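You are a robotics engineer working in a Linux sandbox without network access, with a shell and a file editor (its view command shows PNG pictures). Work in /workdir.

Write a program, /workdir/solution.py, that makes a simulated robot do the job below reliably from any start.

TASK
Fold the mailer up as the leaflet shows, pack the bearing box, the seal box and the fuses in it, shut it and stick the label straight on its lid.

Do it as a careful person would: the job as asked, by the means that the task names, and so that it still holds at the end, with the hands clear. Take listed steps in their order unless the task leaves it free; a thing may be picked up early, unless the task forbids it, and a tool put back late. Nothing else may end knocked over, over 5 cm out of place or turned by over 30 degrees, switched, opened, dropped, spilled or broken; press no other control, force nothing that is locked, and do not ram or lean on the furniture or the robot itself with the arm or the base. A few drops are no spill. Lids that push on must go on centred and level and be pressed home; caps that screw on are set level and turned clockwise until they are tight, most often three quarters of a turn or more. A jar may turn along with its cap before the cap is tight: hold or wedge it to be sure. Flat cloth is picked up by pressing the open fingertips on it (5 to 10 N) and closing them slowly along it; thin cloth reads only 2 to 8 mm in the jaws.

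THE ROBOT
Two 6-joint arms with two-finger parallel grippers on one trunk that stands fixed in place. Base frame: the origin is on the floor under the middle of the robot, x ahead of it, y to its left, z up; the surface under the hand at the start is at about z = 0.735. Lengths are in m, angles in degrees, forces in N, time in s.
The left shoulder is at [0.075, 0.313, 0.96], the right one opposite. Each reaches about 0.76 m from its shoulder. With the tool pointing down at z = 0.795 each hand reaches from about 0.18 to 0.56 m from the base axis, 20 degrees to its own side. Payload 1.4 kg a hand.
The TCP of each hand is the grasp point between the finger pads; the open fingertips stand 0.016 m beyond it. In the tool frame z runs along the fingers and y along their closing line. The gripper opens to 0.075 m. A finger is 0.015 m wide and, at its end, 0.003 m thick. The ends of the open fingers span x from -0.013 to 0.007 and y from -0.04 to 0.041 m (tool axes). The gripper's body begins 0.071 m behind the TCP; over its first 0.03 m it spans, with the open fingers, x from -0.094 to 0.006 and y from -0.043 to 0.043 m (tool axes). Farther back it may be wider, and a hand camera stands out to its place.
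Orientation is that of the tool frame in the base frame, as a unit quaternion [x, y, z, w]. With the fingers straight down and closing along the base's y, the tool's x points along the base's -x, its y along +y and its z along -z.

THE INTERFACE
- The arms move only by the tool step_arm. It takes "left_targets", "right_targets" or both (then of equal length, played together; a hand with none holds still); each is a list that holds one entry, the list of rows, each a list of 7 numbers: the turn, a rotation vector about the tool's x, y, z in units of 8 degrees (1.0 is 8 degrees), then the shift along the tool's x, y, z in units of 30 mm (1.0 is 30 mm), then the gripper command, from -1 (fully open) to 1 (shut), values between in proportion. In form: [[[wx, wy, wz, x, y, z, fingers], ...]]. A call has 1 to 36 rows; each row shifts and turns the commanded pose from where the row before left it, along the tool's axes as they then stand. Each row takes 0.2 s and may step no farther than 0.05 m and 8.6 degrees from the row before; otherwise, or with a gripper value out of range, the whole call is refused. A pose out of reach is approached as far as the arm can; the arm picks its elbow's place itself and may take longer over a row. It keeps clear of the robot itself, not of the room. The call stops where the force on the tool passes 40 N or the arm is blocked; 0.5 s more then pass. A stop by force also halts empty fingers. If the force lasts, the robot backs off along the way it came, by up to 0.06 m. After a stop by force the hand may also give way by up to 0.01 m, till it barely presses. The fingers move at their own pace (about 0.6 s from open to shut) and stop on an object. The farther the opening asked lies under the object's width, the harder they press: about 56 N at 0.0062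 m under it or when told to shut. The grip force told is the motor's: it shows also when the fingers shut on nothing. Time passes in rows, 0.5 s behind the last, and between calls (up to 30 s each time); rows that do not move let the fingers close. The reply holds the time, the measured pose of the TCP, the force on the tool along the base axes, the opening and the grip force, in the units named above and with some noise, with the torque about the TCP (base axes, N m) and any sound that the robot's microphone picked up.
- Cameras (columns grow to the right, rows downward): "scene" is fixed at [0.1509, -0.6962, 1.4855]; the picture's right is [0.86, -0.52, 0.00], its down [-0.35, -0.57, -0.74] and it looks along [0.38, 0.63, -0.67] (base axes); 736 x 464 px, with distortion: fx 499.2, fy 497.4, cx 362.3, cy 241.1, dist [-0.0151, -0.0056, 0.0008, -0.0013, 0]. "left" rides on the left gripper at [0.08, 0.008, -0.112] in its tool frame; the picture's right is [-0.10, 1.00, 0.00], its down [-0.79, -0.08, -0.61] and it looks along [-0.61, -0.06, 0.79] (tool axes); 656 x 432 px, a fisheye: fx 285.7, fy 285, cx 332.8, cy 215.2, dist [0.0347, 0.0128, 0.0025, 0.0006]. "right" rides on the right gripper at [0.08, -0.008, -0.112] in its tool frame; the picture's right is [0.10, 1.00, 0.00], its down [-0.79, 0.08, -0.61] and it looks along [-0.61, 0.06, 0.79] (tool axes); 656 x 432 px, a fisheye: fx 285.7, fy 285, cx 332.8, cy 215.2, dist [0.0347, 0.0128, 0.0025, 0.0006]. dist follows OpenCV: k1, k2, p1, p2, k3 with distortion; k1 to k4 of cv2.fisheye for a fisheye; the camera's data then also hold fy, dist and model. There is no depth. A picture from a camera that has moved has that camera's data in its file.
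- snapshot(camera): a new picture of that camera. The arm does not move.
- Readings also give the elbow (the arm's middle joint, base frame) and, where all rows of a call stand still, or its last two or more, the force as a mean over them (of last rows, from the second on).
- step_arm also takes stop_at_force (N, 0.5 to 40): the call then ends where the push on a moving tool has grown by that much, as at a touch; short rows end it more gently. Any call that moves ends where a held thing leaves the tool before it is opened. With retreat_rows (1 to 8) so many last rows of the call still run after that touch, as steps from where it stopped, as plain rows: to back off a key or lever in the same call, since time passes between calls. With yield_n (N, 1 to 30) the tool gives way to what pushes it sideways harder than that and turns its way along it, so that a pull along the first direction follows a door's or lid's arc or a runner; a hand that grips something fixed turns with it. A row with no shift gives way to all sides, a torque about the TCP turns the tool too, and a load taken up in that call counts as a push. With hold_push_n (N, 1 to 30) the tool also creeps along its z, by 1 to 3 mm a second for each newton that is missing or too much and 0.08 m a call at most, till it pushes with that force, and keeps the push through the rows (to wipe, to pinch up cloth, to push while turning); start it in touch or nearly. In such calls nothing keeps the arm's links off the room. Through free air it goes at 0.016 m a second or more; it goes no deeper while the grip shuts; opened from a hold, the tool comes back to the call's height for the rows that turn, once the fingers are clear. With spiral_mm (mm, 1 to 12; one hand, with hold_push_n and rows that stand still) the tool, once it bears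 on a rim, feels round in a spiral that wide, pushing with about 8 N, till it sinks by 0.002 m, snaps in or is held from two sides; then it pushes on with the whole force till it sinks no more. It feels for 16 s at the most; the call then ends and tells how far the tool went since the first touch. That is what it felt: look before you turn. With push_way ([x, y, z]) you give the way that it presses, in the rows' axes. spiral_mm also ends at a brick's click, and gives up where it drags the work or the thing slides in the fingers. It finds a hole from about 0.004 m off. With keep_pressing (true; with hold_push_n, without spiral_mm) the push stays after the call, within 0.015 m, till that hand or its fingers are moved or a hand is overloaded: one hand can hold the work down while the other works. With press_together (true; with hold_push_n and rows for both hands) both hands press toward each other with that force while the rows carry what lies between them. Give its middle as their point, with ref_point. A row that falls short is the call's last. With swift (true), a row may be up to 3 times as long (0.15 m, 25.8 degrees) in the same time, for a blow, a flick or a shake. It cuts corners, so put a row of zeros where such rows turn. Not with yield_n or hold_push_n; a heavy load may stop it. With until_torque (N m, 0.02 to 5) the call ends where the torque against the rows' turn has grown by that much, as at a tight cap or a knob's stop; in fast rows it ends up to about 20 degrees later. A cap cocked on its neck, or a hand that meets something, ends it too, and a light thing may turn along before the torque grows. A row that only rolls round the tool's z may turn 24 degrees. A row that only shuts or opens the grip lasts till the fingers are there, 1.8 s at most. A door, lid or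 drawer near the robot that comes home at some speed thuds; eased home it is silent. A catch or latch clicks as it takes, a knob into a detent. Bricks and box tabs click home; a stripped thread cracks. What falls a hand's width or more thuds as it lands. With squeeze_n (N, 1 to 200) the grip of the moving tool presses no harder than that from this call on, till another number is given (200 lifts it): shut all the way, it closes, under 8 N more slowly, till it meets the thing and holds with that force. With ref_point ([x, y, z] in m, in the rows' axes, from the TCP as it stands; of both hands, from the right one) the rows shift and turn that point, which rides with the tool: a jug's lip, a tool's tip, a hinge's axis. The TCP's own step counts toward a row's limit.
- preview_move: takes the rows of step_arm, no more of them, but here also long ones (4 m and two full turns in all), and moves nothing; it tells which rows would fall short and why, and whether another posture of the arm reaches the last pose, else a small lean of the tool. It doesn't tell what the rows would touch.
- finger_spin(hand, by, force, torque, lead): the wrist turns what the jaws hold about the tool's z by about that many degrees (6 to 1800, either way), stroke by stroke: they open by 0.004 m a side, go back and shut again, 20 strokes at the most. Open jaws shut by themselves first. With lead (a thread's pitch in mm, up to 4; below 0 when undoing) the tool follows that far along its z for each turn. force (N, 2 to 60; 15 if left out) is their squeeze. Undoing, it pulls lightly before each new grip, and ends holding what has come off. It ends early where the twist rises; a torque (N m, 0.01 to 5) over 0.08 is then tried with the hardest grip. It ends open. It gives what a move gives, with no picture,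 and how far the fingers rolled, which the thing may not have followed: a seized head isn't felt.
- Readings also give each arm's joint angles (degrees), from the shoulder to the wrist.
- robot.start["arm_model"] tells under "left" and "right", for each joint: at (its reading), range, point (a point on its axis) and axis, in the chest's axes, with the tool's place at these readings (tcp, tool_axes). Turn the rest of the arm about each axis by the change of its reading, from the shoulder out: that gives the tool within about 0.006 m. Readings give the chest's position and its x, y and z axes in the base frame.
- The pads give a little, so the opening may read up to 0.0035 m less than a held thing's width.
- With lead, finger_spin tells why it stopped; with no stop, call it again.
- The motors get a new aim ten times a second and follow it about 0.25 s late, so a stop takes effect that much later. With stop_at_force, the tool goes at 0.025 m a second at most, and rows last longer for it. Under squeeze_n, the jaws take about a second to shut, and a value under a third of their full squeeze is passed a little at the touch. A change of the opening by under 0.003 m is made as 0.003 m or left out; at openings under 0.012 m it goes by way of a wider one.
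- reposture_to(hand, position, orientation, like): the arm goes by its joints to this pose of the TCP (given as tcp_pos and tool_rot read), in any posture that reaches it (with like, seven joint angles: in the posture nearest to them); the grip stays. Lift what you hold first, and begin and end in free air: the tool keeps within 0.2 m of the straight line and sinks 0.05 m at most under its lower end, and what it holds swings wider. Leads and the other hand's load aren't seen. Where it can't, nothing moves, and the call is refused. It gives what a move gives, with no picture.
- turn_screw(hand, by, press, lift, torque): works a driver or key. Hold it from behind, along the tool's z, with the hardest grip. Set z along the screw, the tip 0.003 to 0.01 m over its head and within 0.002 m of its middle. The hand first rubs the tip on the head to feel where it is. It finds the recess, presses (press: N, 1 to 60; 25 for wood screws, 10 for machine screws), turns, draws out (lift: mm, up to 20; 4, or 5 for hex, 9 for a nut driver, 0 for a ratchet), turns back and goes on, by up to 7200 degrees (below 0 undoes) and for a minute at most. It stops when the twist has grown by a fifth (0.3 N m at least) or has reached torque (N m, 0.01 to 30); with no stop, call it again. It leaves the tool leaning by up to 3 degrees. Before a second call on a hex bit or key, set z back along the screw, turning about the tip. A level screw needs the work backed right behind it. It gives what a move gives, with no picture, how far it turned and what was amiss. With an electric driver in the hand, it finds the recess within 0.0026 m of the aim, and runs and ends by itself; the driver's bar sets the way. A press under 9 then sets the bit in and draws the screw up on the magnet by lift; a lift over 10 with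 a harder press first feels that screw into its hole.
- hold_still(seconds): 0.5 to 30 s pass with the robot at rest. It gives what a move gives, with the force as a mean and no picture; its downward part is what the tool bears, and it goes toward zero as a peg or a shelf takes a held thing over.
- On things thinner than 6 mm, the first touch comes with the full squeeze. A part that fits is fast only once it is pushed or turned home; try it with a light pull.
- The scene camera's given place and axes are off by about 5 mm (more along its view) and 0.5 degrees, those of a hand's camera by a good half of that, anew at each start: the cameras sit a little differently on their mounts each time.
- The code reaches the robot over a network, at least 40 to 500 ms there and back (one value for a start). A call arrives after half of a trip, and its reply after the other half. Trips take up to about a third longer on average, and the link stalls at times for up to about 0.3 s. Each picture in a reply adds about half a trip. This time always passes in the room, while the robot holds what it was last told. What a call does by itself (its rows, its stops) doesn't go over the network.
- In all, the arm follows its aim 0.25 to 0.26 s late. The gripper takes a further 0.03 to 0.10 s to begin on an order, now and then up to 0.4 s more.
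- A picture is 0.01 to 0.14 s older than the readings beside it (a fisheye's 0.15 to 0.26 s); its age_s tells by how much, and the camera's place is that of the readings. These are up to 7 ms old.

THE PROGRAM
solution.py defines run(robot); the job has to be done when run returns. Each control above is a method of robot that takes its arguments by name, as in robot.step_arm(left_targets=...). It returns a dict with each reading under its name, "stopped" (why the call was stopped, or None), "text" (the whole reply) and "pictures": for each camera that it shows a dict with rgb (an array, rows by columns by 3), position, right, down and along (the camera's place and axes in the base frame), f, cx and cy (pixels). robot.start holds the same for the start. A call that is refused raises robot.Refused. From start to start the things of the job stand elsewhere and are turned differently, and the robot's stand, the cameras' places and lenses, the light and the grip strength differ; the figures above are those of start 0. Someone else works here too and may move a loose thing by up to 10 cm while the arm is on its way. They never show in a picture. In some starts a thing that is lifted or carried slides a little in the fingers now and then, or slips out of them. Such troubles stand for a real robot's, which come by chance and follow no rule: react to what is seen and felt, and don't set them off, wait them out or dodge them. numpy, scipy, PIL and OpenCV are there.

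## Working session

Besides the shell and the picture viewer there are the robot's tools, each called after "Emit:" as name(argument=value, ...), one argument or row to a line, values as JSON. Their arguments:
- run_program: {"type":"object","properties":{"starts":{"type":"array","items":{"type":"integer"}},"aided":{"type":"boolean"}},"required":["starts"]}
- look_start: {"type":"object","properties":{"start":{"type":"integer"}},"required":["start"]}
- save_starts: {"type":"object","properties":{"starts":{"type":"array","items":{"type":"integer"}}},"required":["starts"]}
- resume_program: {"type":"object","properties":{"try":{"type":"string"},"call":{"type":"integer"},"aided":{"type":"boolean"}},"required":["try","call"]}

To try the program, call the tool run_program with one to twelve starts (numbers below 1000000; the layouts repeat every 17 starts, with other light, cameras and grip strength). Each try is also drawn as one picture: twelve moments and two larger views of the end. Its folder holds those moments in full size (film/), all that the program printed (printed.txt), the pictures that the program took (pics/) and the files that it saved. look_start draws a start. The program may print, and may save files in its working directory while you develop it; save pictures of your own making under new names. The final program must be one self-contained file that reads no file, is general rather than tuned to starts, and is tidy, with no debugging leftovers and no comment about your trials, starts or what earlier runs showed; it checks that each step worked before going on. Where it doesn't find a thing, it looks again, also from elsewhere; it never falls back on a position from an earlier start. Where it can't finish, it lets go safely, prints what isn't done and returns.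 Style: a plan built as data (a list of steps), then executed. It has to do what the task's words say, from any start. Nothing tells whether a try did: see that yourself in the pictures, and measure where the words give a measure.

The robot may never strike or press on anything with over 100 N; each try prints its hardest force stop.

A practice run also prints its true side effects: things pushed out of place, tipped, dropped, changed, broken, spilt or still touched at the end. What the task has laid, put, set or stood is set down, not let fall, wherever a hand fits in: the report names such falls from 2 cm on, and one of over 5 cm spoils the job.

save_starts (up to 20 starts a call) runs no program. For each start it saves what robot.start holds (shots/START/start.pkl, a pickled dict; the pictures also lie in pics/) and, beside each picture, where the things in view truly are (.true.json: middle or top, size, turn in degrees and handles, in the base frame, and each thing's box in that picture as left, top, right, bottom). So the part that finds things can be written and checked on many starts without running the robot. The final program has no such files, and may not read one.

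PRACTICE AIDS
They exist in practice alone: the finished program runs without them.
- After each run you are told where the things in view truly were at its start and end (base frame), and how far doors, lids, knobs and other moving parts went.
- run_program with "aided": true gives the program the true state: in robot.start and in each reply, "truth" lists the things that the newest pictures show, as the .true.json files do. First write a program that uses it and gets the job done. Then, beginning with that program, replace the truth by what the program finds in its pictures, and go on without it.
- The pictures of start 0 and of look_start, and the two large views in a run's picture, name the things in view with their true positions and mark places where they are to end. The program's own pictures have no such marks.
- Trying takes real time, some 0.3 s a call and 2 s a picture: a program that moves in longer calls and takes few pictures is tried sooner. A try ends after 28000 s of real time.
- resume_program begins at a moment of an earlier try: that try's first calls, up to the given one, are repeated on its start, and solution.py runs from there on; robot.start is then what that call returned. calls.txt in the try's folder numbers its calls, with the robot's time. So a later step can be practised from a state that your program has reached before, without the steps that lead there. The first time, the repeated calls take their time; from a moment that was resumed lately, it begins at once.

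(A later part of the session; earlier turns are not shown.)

```bash
cd /workdir && cat dev/prim.py && cat dev/e17.py && cat dev/lab2.py
```

```text
UP=np.array([0,0,1.])
def low(R): return max(-6*R[2,0],9*R[2,0])
def hold(b,h,u,v,N=22,z=3,**lean):
    R=tool(h,**lean); z+=low(R); b.go(h,b.aim(R,[u,v,z+20],0))
    b.hands.move(pace=4,**{h:[b.aim(R,[u,v,z],0),b.aim(R,[u,v,z-2],0),b.aim(R,[u,v,z-3],0),b.aim(R,[u,v,z],0,[0,0,-N])]})
def unhold(b,h,up=40):
    a=b.hands.aims[h]._replace(force=NO_FORCE); b.hands.move(**{h:[a,a.moved([0,0,up])]})
def park(b,h): b.go(h,Aim(pose(tool(h,out=20,back=10),[350,b.mailer.frame[1,3]+SIDE[h]*290,TABLE+180]),0))
def braced(b,h,way,pace=4,share=0.5):
    o=b.hands.aims[OTHER[h]]
    if o.force[2]>-5: return b.hands.move(pace=pace,**{h:way})
    b.hands.move(pace=pace,**{h:way,OTHER[h]:[o._replace(force=np.r_[-share*a.force[:2],o.force[2]]) for a in way]})
class Arc:
    def __init__(s,b,name,along):
        p,ax=crease_line(name); s.b=b; s.out=np.array([*PANELS[name].outward,0.]); s.p=p+along*np.abs(ax); s.T=b.mailer.panels[PANELS[name].parent]
    def dirs(s,a): return s.T[:3,:3]@(s.out*cosd(a)+UP*sind(a)),s.T[:3,:3]@(UP*cosd(a)-s.out*sind(a))
    def aim(s,R,a,r,off,w,rad=0,tan=0,pad=0):
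        e,t=s.dirs(a); return aim_in(np.eye(4),s.b.mailer.frame[:3,:3]@R,carry(s.T,s.p)+r*e-off*t,w,-rad*e+tan*t,pad)
    def read(s,n,off=0,dz=0,by=0):
        d=carry(inverse(s.T),n.point-[0,0,dz]+by)-s.p; r=np.hypot(d[2],d@s.out); a=(np.degrees(np.arctan2(d[2],d@s.out)+off/r)+60)%360-60; e,t=s.dirs(a); return a,r,-n.force@e,n.force@t
def prise(b,h,name,along,L,R,radial=7.5,top=35,T=4,w=45,holder=None):
    H=b.hands; A=Arc(b,name,along); pad=np.sign(R[:,1]@A.out); dz=low(R)
    def at(a,rad,tan,r=L-1.5): return A.aim(R,a,r,1.5,w,rad,tan,pad).moved([0,0,dz])
    def rd(): return ' |a=%.1f r=%.1f R=%.1f T=%.1f'%A.read(H.state(h),1.5,dz)
    b.go(h,at(0,0,0,L+5).moved([0,0,15]))
    if holder: hold(b,OTHER[h],**holder)
    H.move(pace=3,**{h:[at(0,0,0,L+5),at(0,0,0,L+5).moved([0,0,-2]),at(0,0,-4,L+5).moved([0,0,-2])]}); n=H.state(h)
    o='prise dz=%.1f'%(n.point[2]-TABLE-dz)+rd(); dz=n.point[2]-TABLE
    braced(b,h,[at(0,1,-3,L+5),at(0,3,-3,L),at(0,radial,-3),at(0,radial,-3)],2)
    for a in (0,15,top):
        if a: braced(b,h,[at(x,radial,T*min(x/25,1)) for x in range(0 if a==15 else 20,a+1,5)],2.5)
        o+=rd()
        if not OFFLINE and A.read(H.state(h))[1]<L-10: b.show(o); raise Trouble('slipped')
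    b.show(o)
    braced(b,h,[at(a-5,radial*0.7,T*0.6),at(a*0.5,3,0),at(a*0.4,0,0,L+10)],6)
def sweep(b,h,name,along,L,Rof,angles,T=2,most=20,depth=8,w=45):
    """pad behind the edge"""
    H=b.hands; A=Arc(b,name,along); o='sweep'; last=angles[0]; M=b.mailer.frame[:3,:3]; pad=np.sign((M@Rof(last))[:,1]@A.dirs(0)[0])
    def padangle(a): n=-pad*(M@Rof(a))[:,1]; e,t=A.dirs(0); return np.degrees(np.arctan2(-n@e,n@t))
    def by(a): return depth*A.dirs(max(a,padangle(a)))[0]-[0,0,low(Rof(a))]
    def at(a,T,r=L): return A.aim(Rof(a),a,r,1.5,w,(T+1.5)*np.tan(np.radians(max(0,padangle(a)-a-30))) if T else 0,T,pad).moved(-by(a))
    H.move(pace=5,**{h:[at(last,0,L+depth),at(last,0,L+1)]})
    for a in angles[1:]:
        braced(b,h,[at(x,T) for x in np.linspace(last,a,2+int(abs(a-last)/5))[(last!=angles[0]):]]); last=a
        m=A.read(H.state(h),1.5,by=by(a)); o+=f' |{a:.0f}:'+'%.0f r%.0f R%.0f T%.1f'%m+(' (%.0f)'%b.robot.last['mailer '+name]['now'] if 'mailer '+name in b.robot.last else ''); T=np.clip(m[3],1,most)
    b.show(o); return at,T
def pinch(b,h,name,along,L,R0,top,S=16,N=24,gap=6,d=7,under=2):
    H=b.hands; A=Arc(b,name,along); pad=-np.sign(R0[:,1]@A.out); ax=crease_line(name)[1]; w0=min(75,L+d+gap); L=L*cosd(b.mailer.folds[name])
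    def at(a,w,cmd,N,dd=2,z=0,k=1):
        R=rot(ax*np.radians(a-3.5))@R0; c=min(a/3,18)
        x=b.aim(R,A.p-dd*A.out+[0,0,1.5+low(R)+z],w,N*(A.out*sind(c)-UP*cosd(c)),pad)
        return x._replace(opening=cmd,pad=k*pad*w/cmd)
    def rd():
        n=H.state(h); R=b.mailer.frame[:3,:3].T@n.pose[:3,:3]; p=carry(inverse(b.mailer.frame),n._replace(pad=pad).point)-A.p
        return ' |%.0f d%.1f z%.1f w%.1f N%.0f g%.0f'%(np.degrees(rotvec(R@R0.T)@ax),-p@A.out,p[2]-1.5,n.opening,-n.force[2],H.reply[h+'_gripper_force'])
    b.go(h,at(0,w0,w0,0,d,z=35))
    H.move(pace=6,**{h:[at(0,w0,w0,0,d,6),at(0,w0,w0,0,d,3),at(0,w0,w0,0,d),at(0,w0,w0,0,d,-3),at(0,w0,w0,10,d,k=0.5)]}); o='pinch '+name
    H.move(squeeze=4,**{h:[at(0,L+d,L-5,10,d,k=0.5)]*3}); o+=rd(); c=L-11
    H.move(**{h:[at(0,L+d,L-5,N,d,k=0.7)]}); H.move(squeeze=S,**{h:[at(0,L+2,c,N,k=0.7)]*2}); o+=rd()
    H.move(pace=7,**{h:[at(x,L+2,c,N*np.interp(x,[25,60],[1,0.6])) for x in np.linspace(0,top,1+int(top/5.8+1))[1:]]}); o+=rd(); a=top
    H.wait(2); b.show(o+rd())
    H.move(pace=6,**{h:[at(a*0.75,L+2,c,N*0.6),at(a*0.5,L+2,c,N*0.3),at(a*0.5,L+8,L+8,0,3),at(a*0.5,L+8,L+8,0,3),at(a*0.3,70,70,0,6,45)]})
def ear(b,h,name,top=155,wait=3,tilt=0):
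    H=b.hands; p,ax=crease_line(name); s=SIDE[h]; k=np.sign(PANELS[name].corners[0][0]); wall=PANELS[name].parent
    G=pose(axes([-k,0,0],np.array([0,s*k,0.]))@rot_y(tilt),[k*(56.5+34),s*(89.85+30),1.5])
    def P(a): return b.mailer.folded({name:a}).panels[name]@G
    def at(a,w,up=0): return Aim(pose(P(max(a,a1))[:3,:3],P(a)[:3,3])@shift(0,0,-up),w)
    a1=32 if k<0 else 10
    a0=b.mailer.folds[name]; b.go(h,at(a0,50,35)); H.move(pace=5,squeeze=20,**{h:[at(a0,50),at(a1,14),at(a1,0),at(a1,0),at(a1,0)]}); a0=a1; b.show('ear gripped',h)
    H.move(pace=7,**{h:[at(a,0) for a in np.linspace(a0,top,1+int((top-a0)/5.8+1))[1:]]}); b.show('ear',h); H.wait(wait); rest=0.63*(top-10)
    H.move(pace=7,**{h:[at(a,0) for a in np.linspace(top,rest,13)[1:]]+[at(rest,20)]*3+[at(rest,20,40)]}); b.expect({name:rest})
def roll(b,h,U=-15):
    H=b.hands; s=SIDE[h]
    def at(v,z,out,w,fv,fz,pad=-1): return b.aim(tool(h,out=out,back=27),[U,s*v,z],w,[0,s*fv,fz],s*pad)
    b.go(h,at(228,30,35,0,0,0)); H.move(pace=5,**{h:at(222,10,35,0,0,0)})
    braced(b,h,[at(*row) for row in ((204,10,35,0,0,0),(192,45,35,0,-0.5,1),(165,80,30,0,-1,1),(128,102,20,0,-1.5,0.5))],6); b.show('up',h)
    for row in ((90,108,12,20,-2,0),(70,104,10,40,-2.5,-2),(52,88,10,60,-1,-2),(42,62,10,70,0,-3),(48,40,10,70,1.5,-2.5),(62,26,8,60,2,-1.5),(74,20,5,40,2.5,-1),(90,20,2,0,0,-3,0),(90,20,2,0,0,-3,0)):
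        braced(b,h,[at(*row)]); b.show(str(row[:2])+' g%.0f'%H.reply[h+'_gripper_force'],h)
    b.snap(h,sync=False); H.grip(h,40); b.show('open',h); H.move(**{h:at(90,110,0,40,0,0,0).moved([-40,0,0])}); b.snap()
def push_round(b,h,name,along,r,Rof,top,T):
    H=b.hands; A=Arc(b,name,along); a0=b.mailer.folds[name]
    def at(a,T,r=r):
        x=A.aim(Rof(a),a,r,3,0,0,T); return x.moved([0,0,max(0,TABLE+3+low(Rof(a))-x.pose[2,3])])
    first=at(a0-15,0,r+26); b.go(h,first.moved(-20*first.pose[:3,2]))
    H.move(pace=5,**{h:[first,at(a0-15,0)]+[at(a,T*min(1,(a-a0)/25)) for a in np.linspace(a0,top,14)]+[at(top,T)]})
    b.show('round %.0f r%.0f R%.1f T%.1f'%A.read(H.state(h),3),h); rest=0.55*(top-10); end=at(rest-20,0)
    H.move(pace=7,**{h:[at(a,T*max(0,a-rest)/(top-rest)) for a in np.linspace(top,rest-20,8)]+[end.moved(-40*end.pose[:3,2])]}); b.expect({name:rest})
def back_ear(b,h):
    name=h+' back ear'; o=OTHER[h]; park(b,o)
    pinch(b,h,name,82,52.75,tool(h,back=8),42,S=9,N=16,gap=8,d=9); b.expect({name:20})
    hold(b,o,u=15,v=-SIDE[h]*70,out=25,N=12)
    push_round(b,h,name,83,38,lambda a:tool(h,out=np.interp(a,[30,130],[35,15])),156,1.7); unhold(b,o); b.snap(h)
def ear_grip(b,h,lean):
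    """pose in the flat back ear's frame; lean = back lean of the hand with the wall upright"""
    up=b.mailer.folded({'back wall':90,h+' back ear':90})
    return inverse(up.panels[h+' back ear'])@b.mailer.frame@pose(tool(h,back=lean),[34,SIDE[h]*89.85,30])
def raise_back(b,h,top,lean,M=230,share=0.5,keep=0,ear=90,home=None):
    H=b.hands; W='back wall'; a0=b.mailer.folds[W]; G=ear_grip(b,h,lean+90-top)
    def at(a,w,m=0,N=0,up=0):
        F=b.mailer.frame; T=b.mailer.folded({W:a,h+' back ear':np.interp(a,[max(a0,0.63*top-6),top],[90,ear])}).panels[h+' back ear']@G; d=carry(inverse(F),T[:3,3])-[56.5,0,1.5]; d[1]=0
        return Aim(T@shift(0,0,-up),w,F[:3,:3]@(share*m*np.array([-d[2],0,d[0]])/(d@d)-N*UP))
    b.go(h,at(a0,40,up=50)); H.move(pace=5,squeeze=200,**{h:[at(a0,40),at(a0,0),at(a0,0),at(a0,0)]}); b.show('gripped',h)
    if home is not None: b.mailer=Mailer(home,b.mailer.folds); H.move(pace=5,**{h:at(a0,0)})
    H.move(pace=4,**{h:[at(a,0,M*min(1,(a-a0)/(25 if a0>5 else 5)),2) for a in np.linspace(a0,top,16)[1:]]+[at(top,0,M,keep)]}); b.show('raised',h)
    b.expect({W:top})
    def release(): rest=0.5*(top-10); b.expect({W:rest}); H.move(pace=5,**{h:[at(top,0,M),at((top+rest)/2,0,M/2),at(rest,0),at(rest,30),at(rest,30,up=50)]})
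    return release
HOME=shift(378,-85,TABLE)
def let_go(b,h,w=30,up=50):
    a=b.hands.aims[h]._replace(force=NO_FORCE); c=a._replace(opening=w); b.hands.move(pace=5,**{h:[a,c,c,c._replace(pose=c.pose@shift(0,0,-up))]})
def ear_pose(b,h,a):
    s=SIDE[h]; name=h+' front ear'; G=pose(axes([1,0,0],np.array([0,-s,0.])),[-(56.5+30),s*(89.85+30),1.5])
    return b.mailer.folded({name:a,'front wall':89}).panels[name]@G
def front_ear(b,h,top=157):
    H=b.hands; name=h+' front ear'; s=SIDE[h]; o=OTHER[h]
    hold(b,o,u=-8,v=-s*120,out=25,back=15,N=13); b.expect({'front wall':88})
    def at(a,w,up=0): return Aim(pose(ear_pose(b,h,max(a,32))[:3,:3],ear_pose(b,h,a)[:3,3])@shift(0,0,-up),w)
    a0=b.mailer.folds[name]; b.go(h,at(a0,50,40)); H.move(pace=5,squeeze=200,**{h:[at(a0,50),at(32,30),at(32,0),at(32,0),at(32,0)]})
    H.move(pace=7,**{h:[at(a,0) for a in np.linspace(32,top,23)[1:]]}); b.show('ear',h)
    H.move(pace=7,**{h:[at(a,0) for a in np.linspace(top,90,13)[1:]]+[at(90,20)]*3+[at(90,20,45)]}); b.expect({name:90}); unhold(b,o)
def tip_side(b,h,tip=42):
    H=b.hands; s=SIDE[h]; o=OTHER[h]; b.go(o,b.aim(tool(o,out=20,back=10),[-20,-s*290,170],0)); P=ear_pose(b,h,90)
    def at(w,up=0): return Aim(P@shift(0,0,-up),w)
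    b.go(h,at(40,40)); H.move(pace=5,squeeze=200,**{h:[at(40),at(0),at(0),at(0)]})
    F=b.mailer.frame@shift(0,s*93.3,0)
    def tipped(a): return Aim(F@shift(0,0,min(a/5,2))@pose(rot_x(-s*a))@inverse(F)@P,0,-UP*min(a/20,1))
    H.move(pace=5,**{h:[tipped(a) for a in np.linspace(0,tip,10)]}); b.show('tipped',h); b.snap('scene',sync=False)
    H.move(pace=5,**{h:[tipped(a) for a in np.linspace(tip,0,10)]+[at(20)]*3+[at(20,45)]}); b.expect({h+' outer wall':18}); b.snap(h)
def hold_wall(b,h,N=10,u=5,back=42):
    H=b.hands; R=tool(h,back=back); p=[u,SIDE[h]*90,34]; a=b.aim(R,p,40); b.go(h,a._replace(pose=a.pose@shift(0,0,-50)))
    H.move(pace=5,squeeze=200,**{h:[a,b.aim(R,p,0),b.aim(R,p,0),b.aim(R,p,0),b.aim(R,p,0,[0,0,-N])]})
def carry_box(b,h,x,y,psi):
    hold_wall(b,h,N=0,u=-15,back=30); H=b.hands; F=b.mailer.frame; G=pose(rot_z(psi),[x,y,TABLE]); a=H.aims[h]
    H.move(pace=8,**{h:[a._replace(pose=between(F,G,t)@inverse(F)@a.pose) for t in (.25,.5,.75,1,1)]}); b.mailer=Mailer(G,b.mailer.folds); let_go(b,h); b.snap()
def top(b,h,N=18,u=-25): hold(b,h,u=u,v=SIDE[h]*90,z=61,back=20,out=38,N=N); b.show('top',h)
def clamp_front(b,h,N=12,v=58,out=45):
    H=b.hands; R=tool(h,yaw=90,out=out); p=[-57.5,SIDE[h]*v,39]; a=b.aim(R,p,30); b.go(h,a._replace(pose=a.pose@shift(0,0,-50)))
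    H.move(pace=5,squeeze=200,**{h:[a,b.aim(R,p,0),b.aim(R,p,0),b.aim(R,p,0),b.aim(R,p,0,[0,0,-N])]}); b.show('clamp',h)
def wing(b,h,most=105):
    H=b.hands; name=h+' lid wing'; s=SIDE[h]; clamp_front(b,OTHER[h],v=50); b.expect({'back wall':88})
    G=inverse(b.mailer.folded({'back wall':90,'lid':0,name:0}).panels[name])@b.mailer.frame@pose(tool(h,yaw=90,out=45),[56.5,s*113,130])
    def at(a,w,up=0): return Aim(b.mailer.folded({name:a}).panels[name]@G@shift(0,0,-up),w)
    a0=b.mailer.folds[name]; b.go(h,at(a0,50,50)); H.move(pace=5,squeeze=200,**{h:[at(a0,50)]+[at(a0,0)]*3})
    H.move(pace=7,**{h:[at(a,0) for a in np.linspace(a0,most,19)[1:]]}); b.show('wing',h); b.expect({name:54})
    H.move(pace=7,**{h:[at(a,0) for a in np.linspace(most,58,9)[1:]]+[at(58,20)]*3+[at(58,20,55)]})
    flatten(b,h); b.snap(h); let_go(b,OTHER[h]); b.snap()
def flatten(b,h):
    H=b.hands; name=h+' lid wing'; A=Arc(b,name,178); R=tool(h,yaw=90,out=55,back=-3); pad=-np.sign(R[0,1]); a0=b.mailer.folds[name]
    def at(a,T,w=58,r=36): return A.aim(R,a,r,3,w,0,T,pad)
    first=at(a0-22,0); b.go(h,first._replace(pose=first.pose@shift(0,0,-25)))
    H.move(pace=5,**{h:[first]+[at(a,3.4*min(1,(a-a0)/40)) for a in np.linspace(a0,135,9)]}); b.show('slid',h)
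    H.move(pace=5,squeeze=25,**{h:[at(150,2,32),at(172,0,0),at(172,0,0),at(172,0,0)]}); b.show('flat',h); b.expect({name:95}); last=at(70,0,66,44)
    H.move(pace=5,**{h:[at(150,1,32),at(125,1,50),at(100,0,58),last,last._replace(pose=last.pose@shift(0,0,-30))]})
def shut(b,h='right',V=10,t1=113,r=30):
    H=b.hands; top(b,OTHER[h],20,u=0); l0,t0=b.mailer.folds['lid'],b.mailer.folds['tuck flap']; F=b.mailer.frame
    def at(l,t,Ml,Mt,off=3):
        m=b.mailer.folded({'lid':l,'tuck flap':t}); P=inverse(F)@m.panels['tuck flap']; p=carry(P,[224.2+r,V,1.5-off])
        d=[p-carry(inverse(F)@m.panels[n],crease_line(n)[0]) for n in ('lid','tuck flap')]; f=np.linalg.solve([[-x[2],x[0]] for x in d],[Ml,Mt])
        return b.aim(tool(h,out=15,back=np.interp(l+t,[50,175],[5,50])),p,0,[f[0],0,f[1]])
    b.go(h,at(l0,t0,0,0,20)); H.move(pace=5,**{h:at(l0,t0,0,0)})
    for l,t,Ml,Mt in ((18,65,140,190),(30,90,200,200),(45,t1,200,200),(60,t1,210,200),(70,t1-3,210,190),(76,t1-6,210,170)):
        braced(b,h,[at(l,t,Ml,Mt)],share=0.3); b.expect({'lid':l,'tuck flap':t}); b.show(f'shut{l},{t}',h); b.snap('scene',sync=False)
    H.move(pace=4,**{h:[at(l,t,0,0,8),at(l,t,0,0,30).moved([0,0,25])]}); b.snap()
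def tuck(b,h='right',top=64,lid=22):
    H=b.hands; G=inverse(b.mailer.folded({'back wall':90,'lid':0,'tuck flap':0}).panels['tuck flap'])@b.mailer.frame@pose(tool(h,yaw=90,out=40),[56.5,-20,169.2+24])
    def at(t,l,w,up=0,F=NO_FORCE): return Aim(b.mailer.folded({'lid':l,'tuck flap':t}).panels['tuck flap']@G@shift(0,0,-up),w,b.mailer.frame[:3,:3]@F)
    l0=b.mailer.folds['lid']; b.go(h,at(0,l0,50,45)); H.move(pace=5,squeeze=200,**{h:[at(0,l0,50)]+[at(0,l0,0)]*3+[at(0,l0,0,F=[0,0,-5])]})
    H.move(pace=4,**{h:[at(t,l0,0,F=[1.5,0,-5]) for t in np.linspace(0,top,13)[1:]]}); b.show('tuck',h); b.snap('scene',sync=False)
    H.move(pace=4,**{h:[at(top-l,l,0,F=[-1,0,-5]) for l in np.linspace(l0,lid,6)[1:]]}); b.show('lid',h); b.snap('scene',sync=False)
    t,l=0.63*(top-10),0.63*(lid-10); H.move(pace=5,**{h:[at(t,l,0),at(t,l,30),at(t,l,30),at(t,l,30,50)]}); b.expect({'lid':l,'tuck flap':t})
FOLDS={'front wall':87,'back wall':86,'left lid wing':94,'right lid wing':96,**{f'{h} {n}':a for h in HANDS for n,a in (('front ear',90),('back ear',90),('outer wall',90),('wall top',82),('inner wall',98))}}
AT=[395,-11,-1]
def exp(b):
    b.snap(); carry_box(b,'right',400,-70,0); tuck(b); b.snap(); shut(b); unhold(b,'left'); b.snap(); b.hands.wait(.5)

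import pickle, time
np.set_printoptions(precision=1,suppress=True,linewidth=200)
def truth(r): return {t['name']:t for t in r.get('truth',[])}
def E_(*v): v=np.array(v,float); return np.r_[np.radians(v[:9]),v[9:12],np.radians(v[12:15]),v[15:]]
CAL={0:dict(right=E_(-0.16,0.15,-0.03,-2.71,-1.73,2.36,-0.18,0.1,0.13,-0.25,0,0.88,-0.26,-0.84,0,-9.28,-5.64,0.0),left=E_(-0.67,0.18,-0.09,2.66,-0.89,0.82,-0.24,0.42,0.24,2,-1.79,-3.28,0.32,-0.73,0.01,9.74,0.68,-1.9))}
OFFLINE=False
def short(n): return ''.join(w[0] for w in n.split())
class Spy:
    """robot wrapper that logs"""
    def __init__(s,robot): s.robot=robot; s.start=robot.start; s.Refused=robot.Refused; s.log=[]; s.calls=0; s.th=truth(robot.start); s.last=dict(s.th); s.note={}
    def __getattr__(s,name):
        def call(**kw):
            r=getattr(s.robot,name)(**kw); s.calls+=1
            s.log.append(dict({k:v for k,v in r.items() if k!='pictures'},**({'snap':kw['camera']} if name=='snapshot' else {}),**s.note))
            s.last=truth(r); s.th.update(s.last)
            if name!='snapshot':
                for l in r['text'].split('\n'):
                    if not l.startswith(('time','left_','right_','chest','left joints','right joints','left force','right force','stops so far')): print('   >>',l[:200])
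            return r
        return call
class Lab(Bench):
    def __init__(s,robot,folds={}):
        super().__init__(Spy(robot)); s.said={}
        for h in HANDS: s.hands.arms[h].errors=CAL[0][h]; s.hands.take_readings(h)
        s.solids['feeder']=block(pose(rot_z(11),[451,-409,TABLE])@shift(-12,0,0),145,120,77)
        s.solids['items']=block(pose(rot_z(53),[562,324,TABLE]),80,240,38)
        s.solids['leaflet']=block(pose(rot_z(-5)@rot_y(25),[730,-120,TABLE])@shift(50,0,0),100,460,350)
        s.mailer=Mailer(np.eye(4),folds); s.sync()
    def true_mailer(s):
        th=s.robot.th; m=th['mailer']
        return Mailer(pose(rot_z(m['yaw']+90),[m['centre'][0]*1000,m['centre'][1]*1000,TABLE]),{**s.mailer.folds,**{n[7:]:t['now'] for n,t in th.items() if 'now' in t}})
    def sync(s,**k): s.mailer=s.true_mailer()
    def expect(s,folds):
        s.mailer=s.mailer.folded(folds)
        for n,a in folds.items(): s.robot.th['mailer '+n]={'now':a}
    def angles(s,th):
        o=' '.join(short(n[7:])+f"={t['now']:.0f}" for n,t in sorted(th.items()) if 'now' in t and abs(t['now']-s.said.get(n,0))>1.5); s.said.update({n:t['now'] for n,t in th.items() if 'now' in t and abs(t['now']-s.said.get(n,0))>1.5})
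        if 'mailer' in th:
            m=th['mailer']; M=s.mailer.frame; d=carry(inverse(M),np.array(m['centre'])*1000); a=m['yaw']+90-np.degrees(np.arctan2(M[1,0],M[0,0]))
            if np.abs(d-[0,0,1.5]).max()>1.2 or abs(a)>0.6 or m['tilt']: o+=f" M{d.round().astype(int)} {a:.0f} t{m['tilt']}"
        return o
    def show(s,tag,*hs):
        if OFFLINE: return s.report(tag)
        o=f'[{s.robot.calls}] {tag} '; M=inverse(s.mailer.frame)
        for h in hs:
            n=s.hands.state(h); o+=f"{h[0]}{carry(M,n.point).round().astype(int)} d{(M[:3,:3]@(n.point-s.hands.aims[h].point)).round().astype(int)} F{M[:3,:3]@n.force} "+(f"w{n.opening:.1f} " if abs(n.opening-s.hands.aims[h].opening)>1 else '')
        print(' '.join((o+s.angles(s.robot.last)).split()).replace('[ ','['))
    def snap(s,*cs,sync=True):
        if OFFLINE: return
        th={}
        for c in cs or ('scene','left','right'): th.update(truth(s.robot.snapshot(camera=c)))
        print(f'[{s.robot.calls}] snap',s.angles(th))
        if sync: s.sync()
def run(robot):
    b=Lab(robot,globals().get('FOLDS',{}))
    try: exp(b)
    except Trouble as e: print('TROUBLE',e); b.show('stop',*HANDS); b.snap()
    pickle.dump(b.robot.log,open('log.pkl','wb'))
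```

```bash
cd /workdir && cat src/a_geom.py src/b_arm.py src/c_mailer.py src/d_room.py
```

```text
import re
from collections import namedtuple
from functools import cached_property

import cv2
import numpy as np
from scipy.spatial.distance import cdist
from scipy.spatial.transform import Rotation

HANDS = ("left", "right")
SIDE = {"left": 1, "right": -1}
OTHER = {"left": "right", "right": "left"}


# ---------------------------------------------------------------- geometry

def unit(v):
    v = np.asarray(v, float)
    return v / np.linalg.norm(v, axis=-1, keepdims=True)


def rot(vector):
    return cv2.Rodrigues(np.asarray(vector, float))[0]


def rotvec(R):
    return Rotation.from_matrix(R).as_rotvec() if R[0, 0] + R[1, 1] + R[2, 2] < 0 else _small_rotvec(R)


def _small_rotvec(R):
    v = 0.5 * np.array([R[2, 1] - R[1, 2], R[0, 2] - R[2, 0], R[1, 0] - R[0, 1]])
    s = np.sqrt(v @ v)
    return v if s < 1e-9 else v * np.arctan2(s, 0.5 * (R[0, 0] + R[1, 1] + R[2, 2] - 1)) / s


def rot_x(degrees):
    return rot([np.radians(degrees), 0, 0])


def rot_y(degrees):
    return rot([0, np.radians(degrees), 0])


def rot_z(degrees):
    return rot([0, 0, np.radians(degrees)])


def sind(degrees):
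    return np.sin(np.radians(degrees))


def cosd(degrees):
    return np.cos(np.radians(degrees))


def pose(R=np.eye(3), p=(0, 0, 0)):
    T = np.eye(4)
    T[:3, :3], T[:3, 3] = R, p
    return T


def shift(x, y, z):
    return pose(p=(x, y, z))


def nudge(six):
    """A pose from a rotation vector and a shift."""
    return pose(rot(six[:3]), six[3:])


def inverse(T):
    return pose(T[:3, :3].T, -T[:3, :3].T @ T[:3, 3])


def carry(T, points):
    return np.asarray(points, float) @ T[:3, :3].T + T[:3, 3]


def between(A, B, t):
    return pose(A[:3, :3] @ rot(t * rotvec(A[:3, :3].T @ B[:3, :3])), A[:3, 3] + t * (B[:3, 3] - A[:3, 3]))


def apart(A, B):
    """Distance and angle in degrees between two poses."""
    return np.linalg.norm(A[:3, 3] - B[:3, 3]), np.degrees(np.linalg.norm(rotvec(A[:3, :3].T @ B[:3, :3])))


def axes(z, x):
    """The orientation with this z axis and its x axis nearest to the given one."""
    z = unit(z)
    x = unit(x - z * np.dot(x, z))
    return np.column_stack([x, np.cross(z, x), z])


DOWN = np.diag([-1.0, 1.0, -1.0])


# ---------------------------------------------------------------- the arms

JOINTS = [0, 1, 3, 4, 5, 6]
TIP = shift(0, 0, 16)
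FULL_OPENING = 75.0
LINK_MASSES = np.array([1.4, 1.0, 0.47, 0.4, 0.75])
JOINT_FLEX = np.radians([0, 0.04, 0.0, 0.29, 0.26, 0])
JOINT_PLAY = np.radians([0, 0, 0, 0.09, 0.07, 0])
JOINT_BACKLASH = np.radians([0.13, 0.02, 0, 0.01, 0.02, 0.02])
JOINT_LAG = np.radians([0.14, 0.35, 0.2, 0.32, 0.27, 0.22])
JOINT_STIFFNESS = 1000 * np.array([80, 80, 80, 10.5, 10, 10])
LOAD_FLEX = np.radians([0.035, 0.035, 0.035, 0.28, 0.28, 0.28]) / 1000
READY_POSTURE = np.radians([25, 35, 80, 55, 90, 0])
# The errors of an arm: joint offsets, then turn and shift of its camera, then of its base.
ERROR_MEAN = np.r_[np.zeros(12), np.radians([0, -0.9, 0]), 0, 0, 0]
ERROR_SPREAD = np.r_[np.radians([0.6, 0.5, 0.5, 4, 3, 4]), [0.005] * 3, [2.2] * 3,
                     np.radians([0.3, 0.4, 0.1]), 14, 8, 6]


def cross(a, b):
    return a[..., [1, 2, 0]] * b[..., [2, 0, 1]] - a[..., [2, 0, 1]] * b[..., [1, 2, 0]]


class Arm:
    """Kinematics of one arm, as its motors read it and as it truly stands."""

    def __init__(self, start, name):
        model = start["arm_model"][name]
        chest = pose(np.array(start["chest axes"]).T, 1000 * np.array(start["chest position"]))
        self.name = name
        self.at = np.radians(model["at"])[JOINTS]
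        self.limits = np.radians(model["range"])[JOINTS]
        self.points = carry(chest, 1000 * np.array(model["point"])[JOINTS])
        self.axes = unit(np.array(model["axis"])[JOINTS] @ chest[:3, :3].T)
        tool = chest @ pose(np.array(model["tool_axes"]).T, 1000 * np.array(model["tcp"]))
        self.tool = pose(Rotation.from_matrix(tool[:3, :3]).as_matrix(), tool[:3, 3]) @ TIP
        self.errors = ERROR_MEAN.copy()

    def chain(self, q):
        """The fingertip pose, the joint axes and points on them at these joint angles."""
        R, t = np.eye(3), np.zeros(3)
        joint_axes, points = np.empty((6, 3)), np.empty((6, 3))
        for i in range(6):
            joint_axes[i], points[i] = R @ self.axes[i], R @ self.points[i] + t
            R = R @ rot(self.axes[i] * (q[i] - self.at[i]))
            t = points[i] - R @ self.points[i]
        return pose(R, t) @ self.tool, joint_axes, points

    def sag(self, q):
        T, joint_axes, p = self.chain(q)
        centres = np.array([(p[1] + p[2]) / 2, (p[2] + p[3]) / 2, (p[3] + p[4]) / 2, p[5], carry(T, [-44, 0, -101])])
        moments = np.array([LINK_MASSES[max(j - 1, 0):] @ (centres[max(j - 1, 0):] - p[j]) for j in range(6)])
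        torque = 0.00981 * (joint_axes[:, 1] * moments[:, 0] - joint_axes[:, 0] * moments[:, 1])
        return JOINT_FLEX * torque + JOINT_PLAY * np.tanh(torque / 0.05)

    def base(self, errors):
        foot = pose(p=self.points[0])
        return foot @ nudge(errors[12:]) @ inverse(foot)

    def true_pose(self, q):
        return self.base(self.errors) @ self.chain(q + self.errors[:6] + self.sag(q))[0]

    def _solve(self, T, q, low, high, rounds):
        for _ in range(rounds):
            F, joint_axes, points = self.chain(q)
            miss = np.concatenate([T[:3, 3] - F[:3, 3], 200 * rotvec(T[:3, :3] @ F[:3, :3].T)])
            if miss @ miss < 1e-4:
                break
            J = np.hstack([cross(joint_axes, F[:3, 3] - points), 200 * joint_axes]).T
            step = np.linalg.solve(J.T @ J + 30 * np.eye(6), J.T @ miss)
            q = np.clip(q + step * min(1, 0.4 / np.abs(step).max()), low, high)
        return q, np.sqrt(miss @ miss)

    def read_angles(self, T, q):
        """The joint angles at which the motors read this fingertip pose."""
        return self._solve(T, q, -np.pi, np.pi, 8)[0]

    def angles_for(self, T, q, margin=2.5, rounds=25):
        """Joint readings near q that truly put the fingertips at T, and by how much they miss."""
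        goal = inverse(self.base(self.errors)) @ T
        low, high = self.limits[:, 0] + np.radians(margin), self.limits[:, 1] - np.radians(margin)
        low[2] = max(low[2], np.radians(18 + margin))
        for _ in range(2):
            extra = self.errors[:6] + self.sag(q)
            q, miss = self._solve(goal, q + extra, low + extra, high + extra, rounds)
            q = q - extra
        return q, miss


# ---------------------------------------------------------------- the mailer
# Its frame lies on the table under the middle of the base: u runs to the lid, v to the left.

CARD = 3.0
Panel = namedtuple("Panel", "parent hinge outward corners")


def both_sides(half):
    return half + [(u, -v) for u, v in reversed(half)]


def cut_blank():
    panels = {
        "base": Panel(None, (0, 0), (1, 0), both_sides([(56.5, 93.3), (-56.5, 93.3)])),
        "front wall": Panel("base", (-56.5, 0), (-1, 0), both_sides([(-56.5, 89.85), (-114.7, 89.85)])),
        "back wall": Panel("base", (56.5, 0), (1, 0), both_sides([(114.4, 89.85), (56.5, 89.85)])),
        "lid": Panel("back wall", (114.4, 0), (1, 0), both_sides([(224.2, 82.1), (114.4, 82.1)])),
        "tuck flap": Panel("lid", (224.2, 0), (1, 0), both_sides(
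            [(277.5, 56), (274.5, 67), (266.5, 74.7), (255.5, 77.6), (224.2, 77.6)])),
    }
    ear = [(113, 89.85), (111.5, 116.7), (98.2, 142.6), (64, 142.6), (60, 139), (60, 89.85)]
    wing = [(218.4, 82.1), (203.2, 131.6), (164.5, 131.6), (141.3, 117.2), (129.2, 106.3), (121.1, 95.3), (117, 82.1)]
    for side, sign in SIDE.items():
        for name, parent, corners in (
                ("front ear", "front wall", [(-u, v) for u, v in reversed(ear)]),
                ("back ear", "back wall", ear),
                ("lid wing", "lid", wing),
                ("outer wall", "base", [(58, 93.3), (58, 151.35), (-58, 151.35), (-58, 93.3)]),
                ("wall top", side + " outer wall", [(54.5, 151.35), (54.5, 158.1), (-54.5, 158.1), (-54.5, 151.35)]),
                ("inner wall", side + " wall top", [(54.3, 158.1), (51, 215.2), (-51, 215.2), (-54.3, 158.1)])):
            mirrored = [(u, sign * v) for u, v in corners][::sign]
            panels[f"{side} {name}"] = Panel(parent, (0, mirrored[0][1]), (0, sign), mirrored)
    return panels


PANELS = cut_blank()
CREASES = [name for name in PANELS if name != "base"]


def crease_line(name):
    """A point of a crease and the axis round which it folds up, in the flat blank."""
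    panel = PANELS[name]
    return np.array([*panel.hinge, CARD / 2]), np.array([panel.outward[1], -panel.outward[0], 0.0])


class Mailer:
    """Where the mailer stands and how far each crease is folded, in degrees."""

    def __init__(self, frame, folds=None):
        self.frame = frame
        self.folds = {**dict.fromkeys(CREASES, 0.0), **(folds or {})}

    def folded(self, folds):
        return Mailer(self.frame, {**self.folds, **folds})

    @cached_property
    def panels(self):
        """For each panel, the pose that takes its points from the flat blank to the room."""
        poses = {"base": self.frame}
        for name in CREASES:
            point, axis = crease_line(name)
            R = rot(axis * np.radians(self.folds[name]))
            poses[name] = poses[PANELS[name].parent] @ pose(R, point - R @ point)
        return poses

    def solids(self):
        return {name: Solid(T, PANELS[name].corners, CARD) for name, T in self.panels.items()}


# ---------------------------------------------------------------- keeping clear of things

Solid = namedtuple("Solid", "pose corners height")


def block(T, length, width, height):
    """A box that stands on the origin of T."""
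    return Solid(T, both_sides([(length / 2, width / 2), (-length / 2, width / 2)]), height)


def finger_balls():
    balls = []
    for back, flare, radius in ((2, 5, 1.5), (8, 11, 2.2), (15, 18, 3), (23, 26, 4), (32, 36, 5.3),
                                (42, 50, 7), (53, 80, 9), (66, 104, 11)):
        for x in np.linspace(6 - radius, radius - flare, int(np.ceil((6 + flare) / (5 + 1.5 * radius)))):
            balls.append((x, radius, -back, radius))
    return np.array(balls)


FINGER_BALLS = finger_balls()
PALM_BALLS = np.array(
    [(x, y, -89, 11) for x in np.linspace(-88, -4, 5) for y in np.linspace(-34, 34, 4)]
    + [(-44, 0, -back, 31) for back in (118, 140, 165)]
    + [(x, 0, -131, 11) for x in (0, 20, 40, 60)] + [(85, 0, -133, 22), (-80, 0, -120, 17)])


def hand_balls(T, opening):
    """Balls (centre, radius) that fill a hand whose fingertips are at T."""
    finger = FINGER_BALLS + [0, opening / 2, 0, 0]
    balls = np.vstack([finger, finger * [1, -1, 1, 1], PALM_BALLS])
    return np.column_stack([carry(T, balls[:, :3]), balls[:, 3]])


def arm_balls(arm, q, opening):
    T, joint_axes, (_, shoulder, elbow, wrist, knuckle, _) = arm.chain(q + arm.errors[:6])
    forearm = elbow + rot(joint_axes[2] * np.radians(-35)) @ unit(wrist - elbow) * 80
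    links = np.array([(*(shoulder + t * (elbow - shoulder)), 48) for t in (0.25, 0.5, 0.75, 1)]
                     + [(*(forearm + t * (wrist - forearm)), 40) for t in (0, 0.25, 0.5, 0.75, 1)]
                     + [(*knuckle, 40), (*(knuckle + 37 * SIDE[arm.name] * joint_axes[4]), 39),
                        (*carry(T, [-44, 0, -195]), 36)])
    base = arm.base(arm.errors)
    links[:, :3] = carry(base, links[:, :3])
    return np.vstack([hand_balls(base @ T, opening), links])


def ball_gap(a, b):
    return (cdist(a[:, :3], b[:, :3]) - a[:, 3:] - b[:, 3]).min()


class Obstacles:
    def __init__(self, solids):
        self.names = list(solids)
        self.planes = np.zeros((len(solids), 12, 4))
        for planes, (T, corners, height) in zip(self.planes, solids.values()):
            corners = np.array(corners, float)
            normals = unit((np.roll(corners, -1, 0) - corners)[:, ::-1] * [1, -1])
            sides = np.column_stack([normals, np.zeros(len(corners)), -(normals * corners).sum(1)])
            planes[:] = np.vstack([[0, 0, -1, 0], [0, 0, 1, -height], np.resize(sides, (10, 4))]) @ inverse(T)

    def gaps(self, balls):
        """How far the balls stay from each solid."""
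        beyond = self.planes[..., :3] @ balls[:, :3].T + self.planes[..., 3:]
        over, beside = beyond[:, :2].max(1), beyond[:, 2:].max(1)
        distance = np.hypot(over.clip(0), beside.clip(0)) + np.maximum(over, beside).clip(None, 0)
        return (distance - balls[:, 3]).min(1)


def find_route(arm, begin, end, opening, obstacles, other_arm):
    """Postures that lead from begin to end, clear of the obstacles and the other arm; None if there are none."""
    def survey(q):
        balls = arm_balls(arm, q, opening)
        return balls[0, :3], np.append(obstacles.gaps(balls), ball_gap(balls, other_arm) - 15)

    ends = [survey(begin), survey(end)]

    def clear(a, b):
        count = 2 + int(np.degrees(np.abs(b - a)) @ [8, 8, 7, 5, 4, 2] / 20)
        for t in sorted(np.arange(1, count + 1) / count, key=lambda t: t * 7.3 % 1):
            tip, gaps = survey(a + t * (b - a))
            needed = np.min([np.minimum(g - 2 + 0.2 * np.linalg.norm(tip - p), 22) for p, g in ends], axis=0)
            if (gaps < needed).any():
                return False
        return True

    def near(q, by):
        return arm.angles_for(shift(*by) @ arm.true_pose(q), q, rounds=6)[0]

    if clear(begin, end):
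        return [end]
    chance = np.random.default_rng(0)
    exits, entries = [begin], [end]
    for turn in range(120):
        for origin, own, others in ((begin, exits, entries), (end, entries, exits)):
            by = [0, 0, 50 + 50 * turn] if turn < 3 else chance.normal([-30, 70 * SIDE[arm.name], 110], [70, 90, 60])
            via = near(origin if turn < 10 else origin + chance.random() * (others[0] - origin), by)
            if clear(origin, via):
                own.append(via)
                for other in others:
                    if clear(via, other):
                        middle = [via] if other is others[0] else [via, other]
                        return (middle if own is exits else middle[::-1]) + [end]
    return None
```

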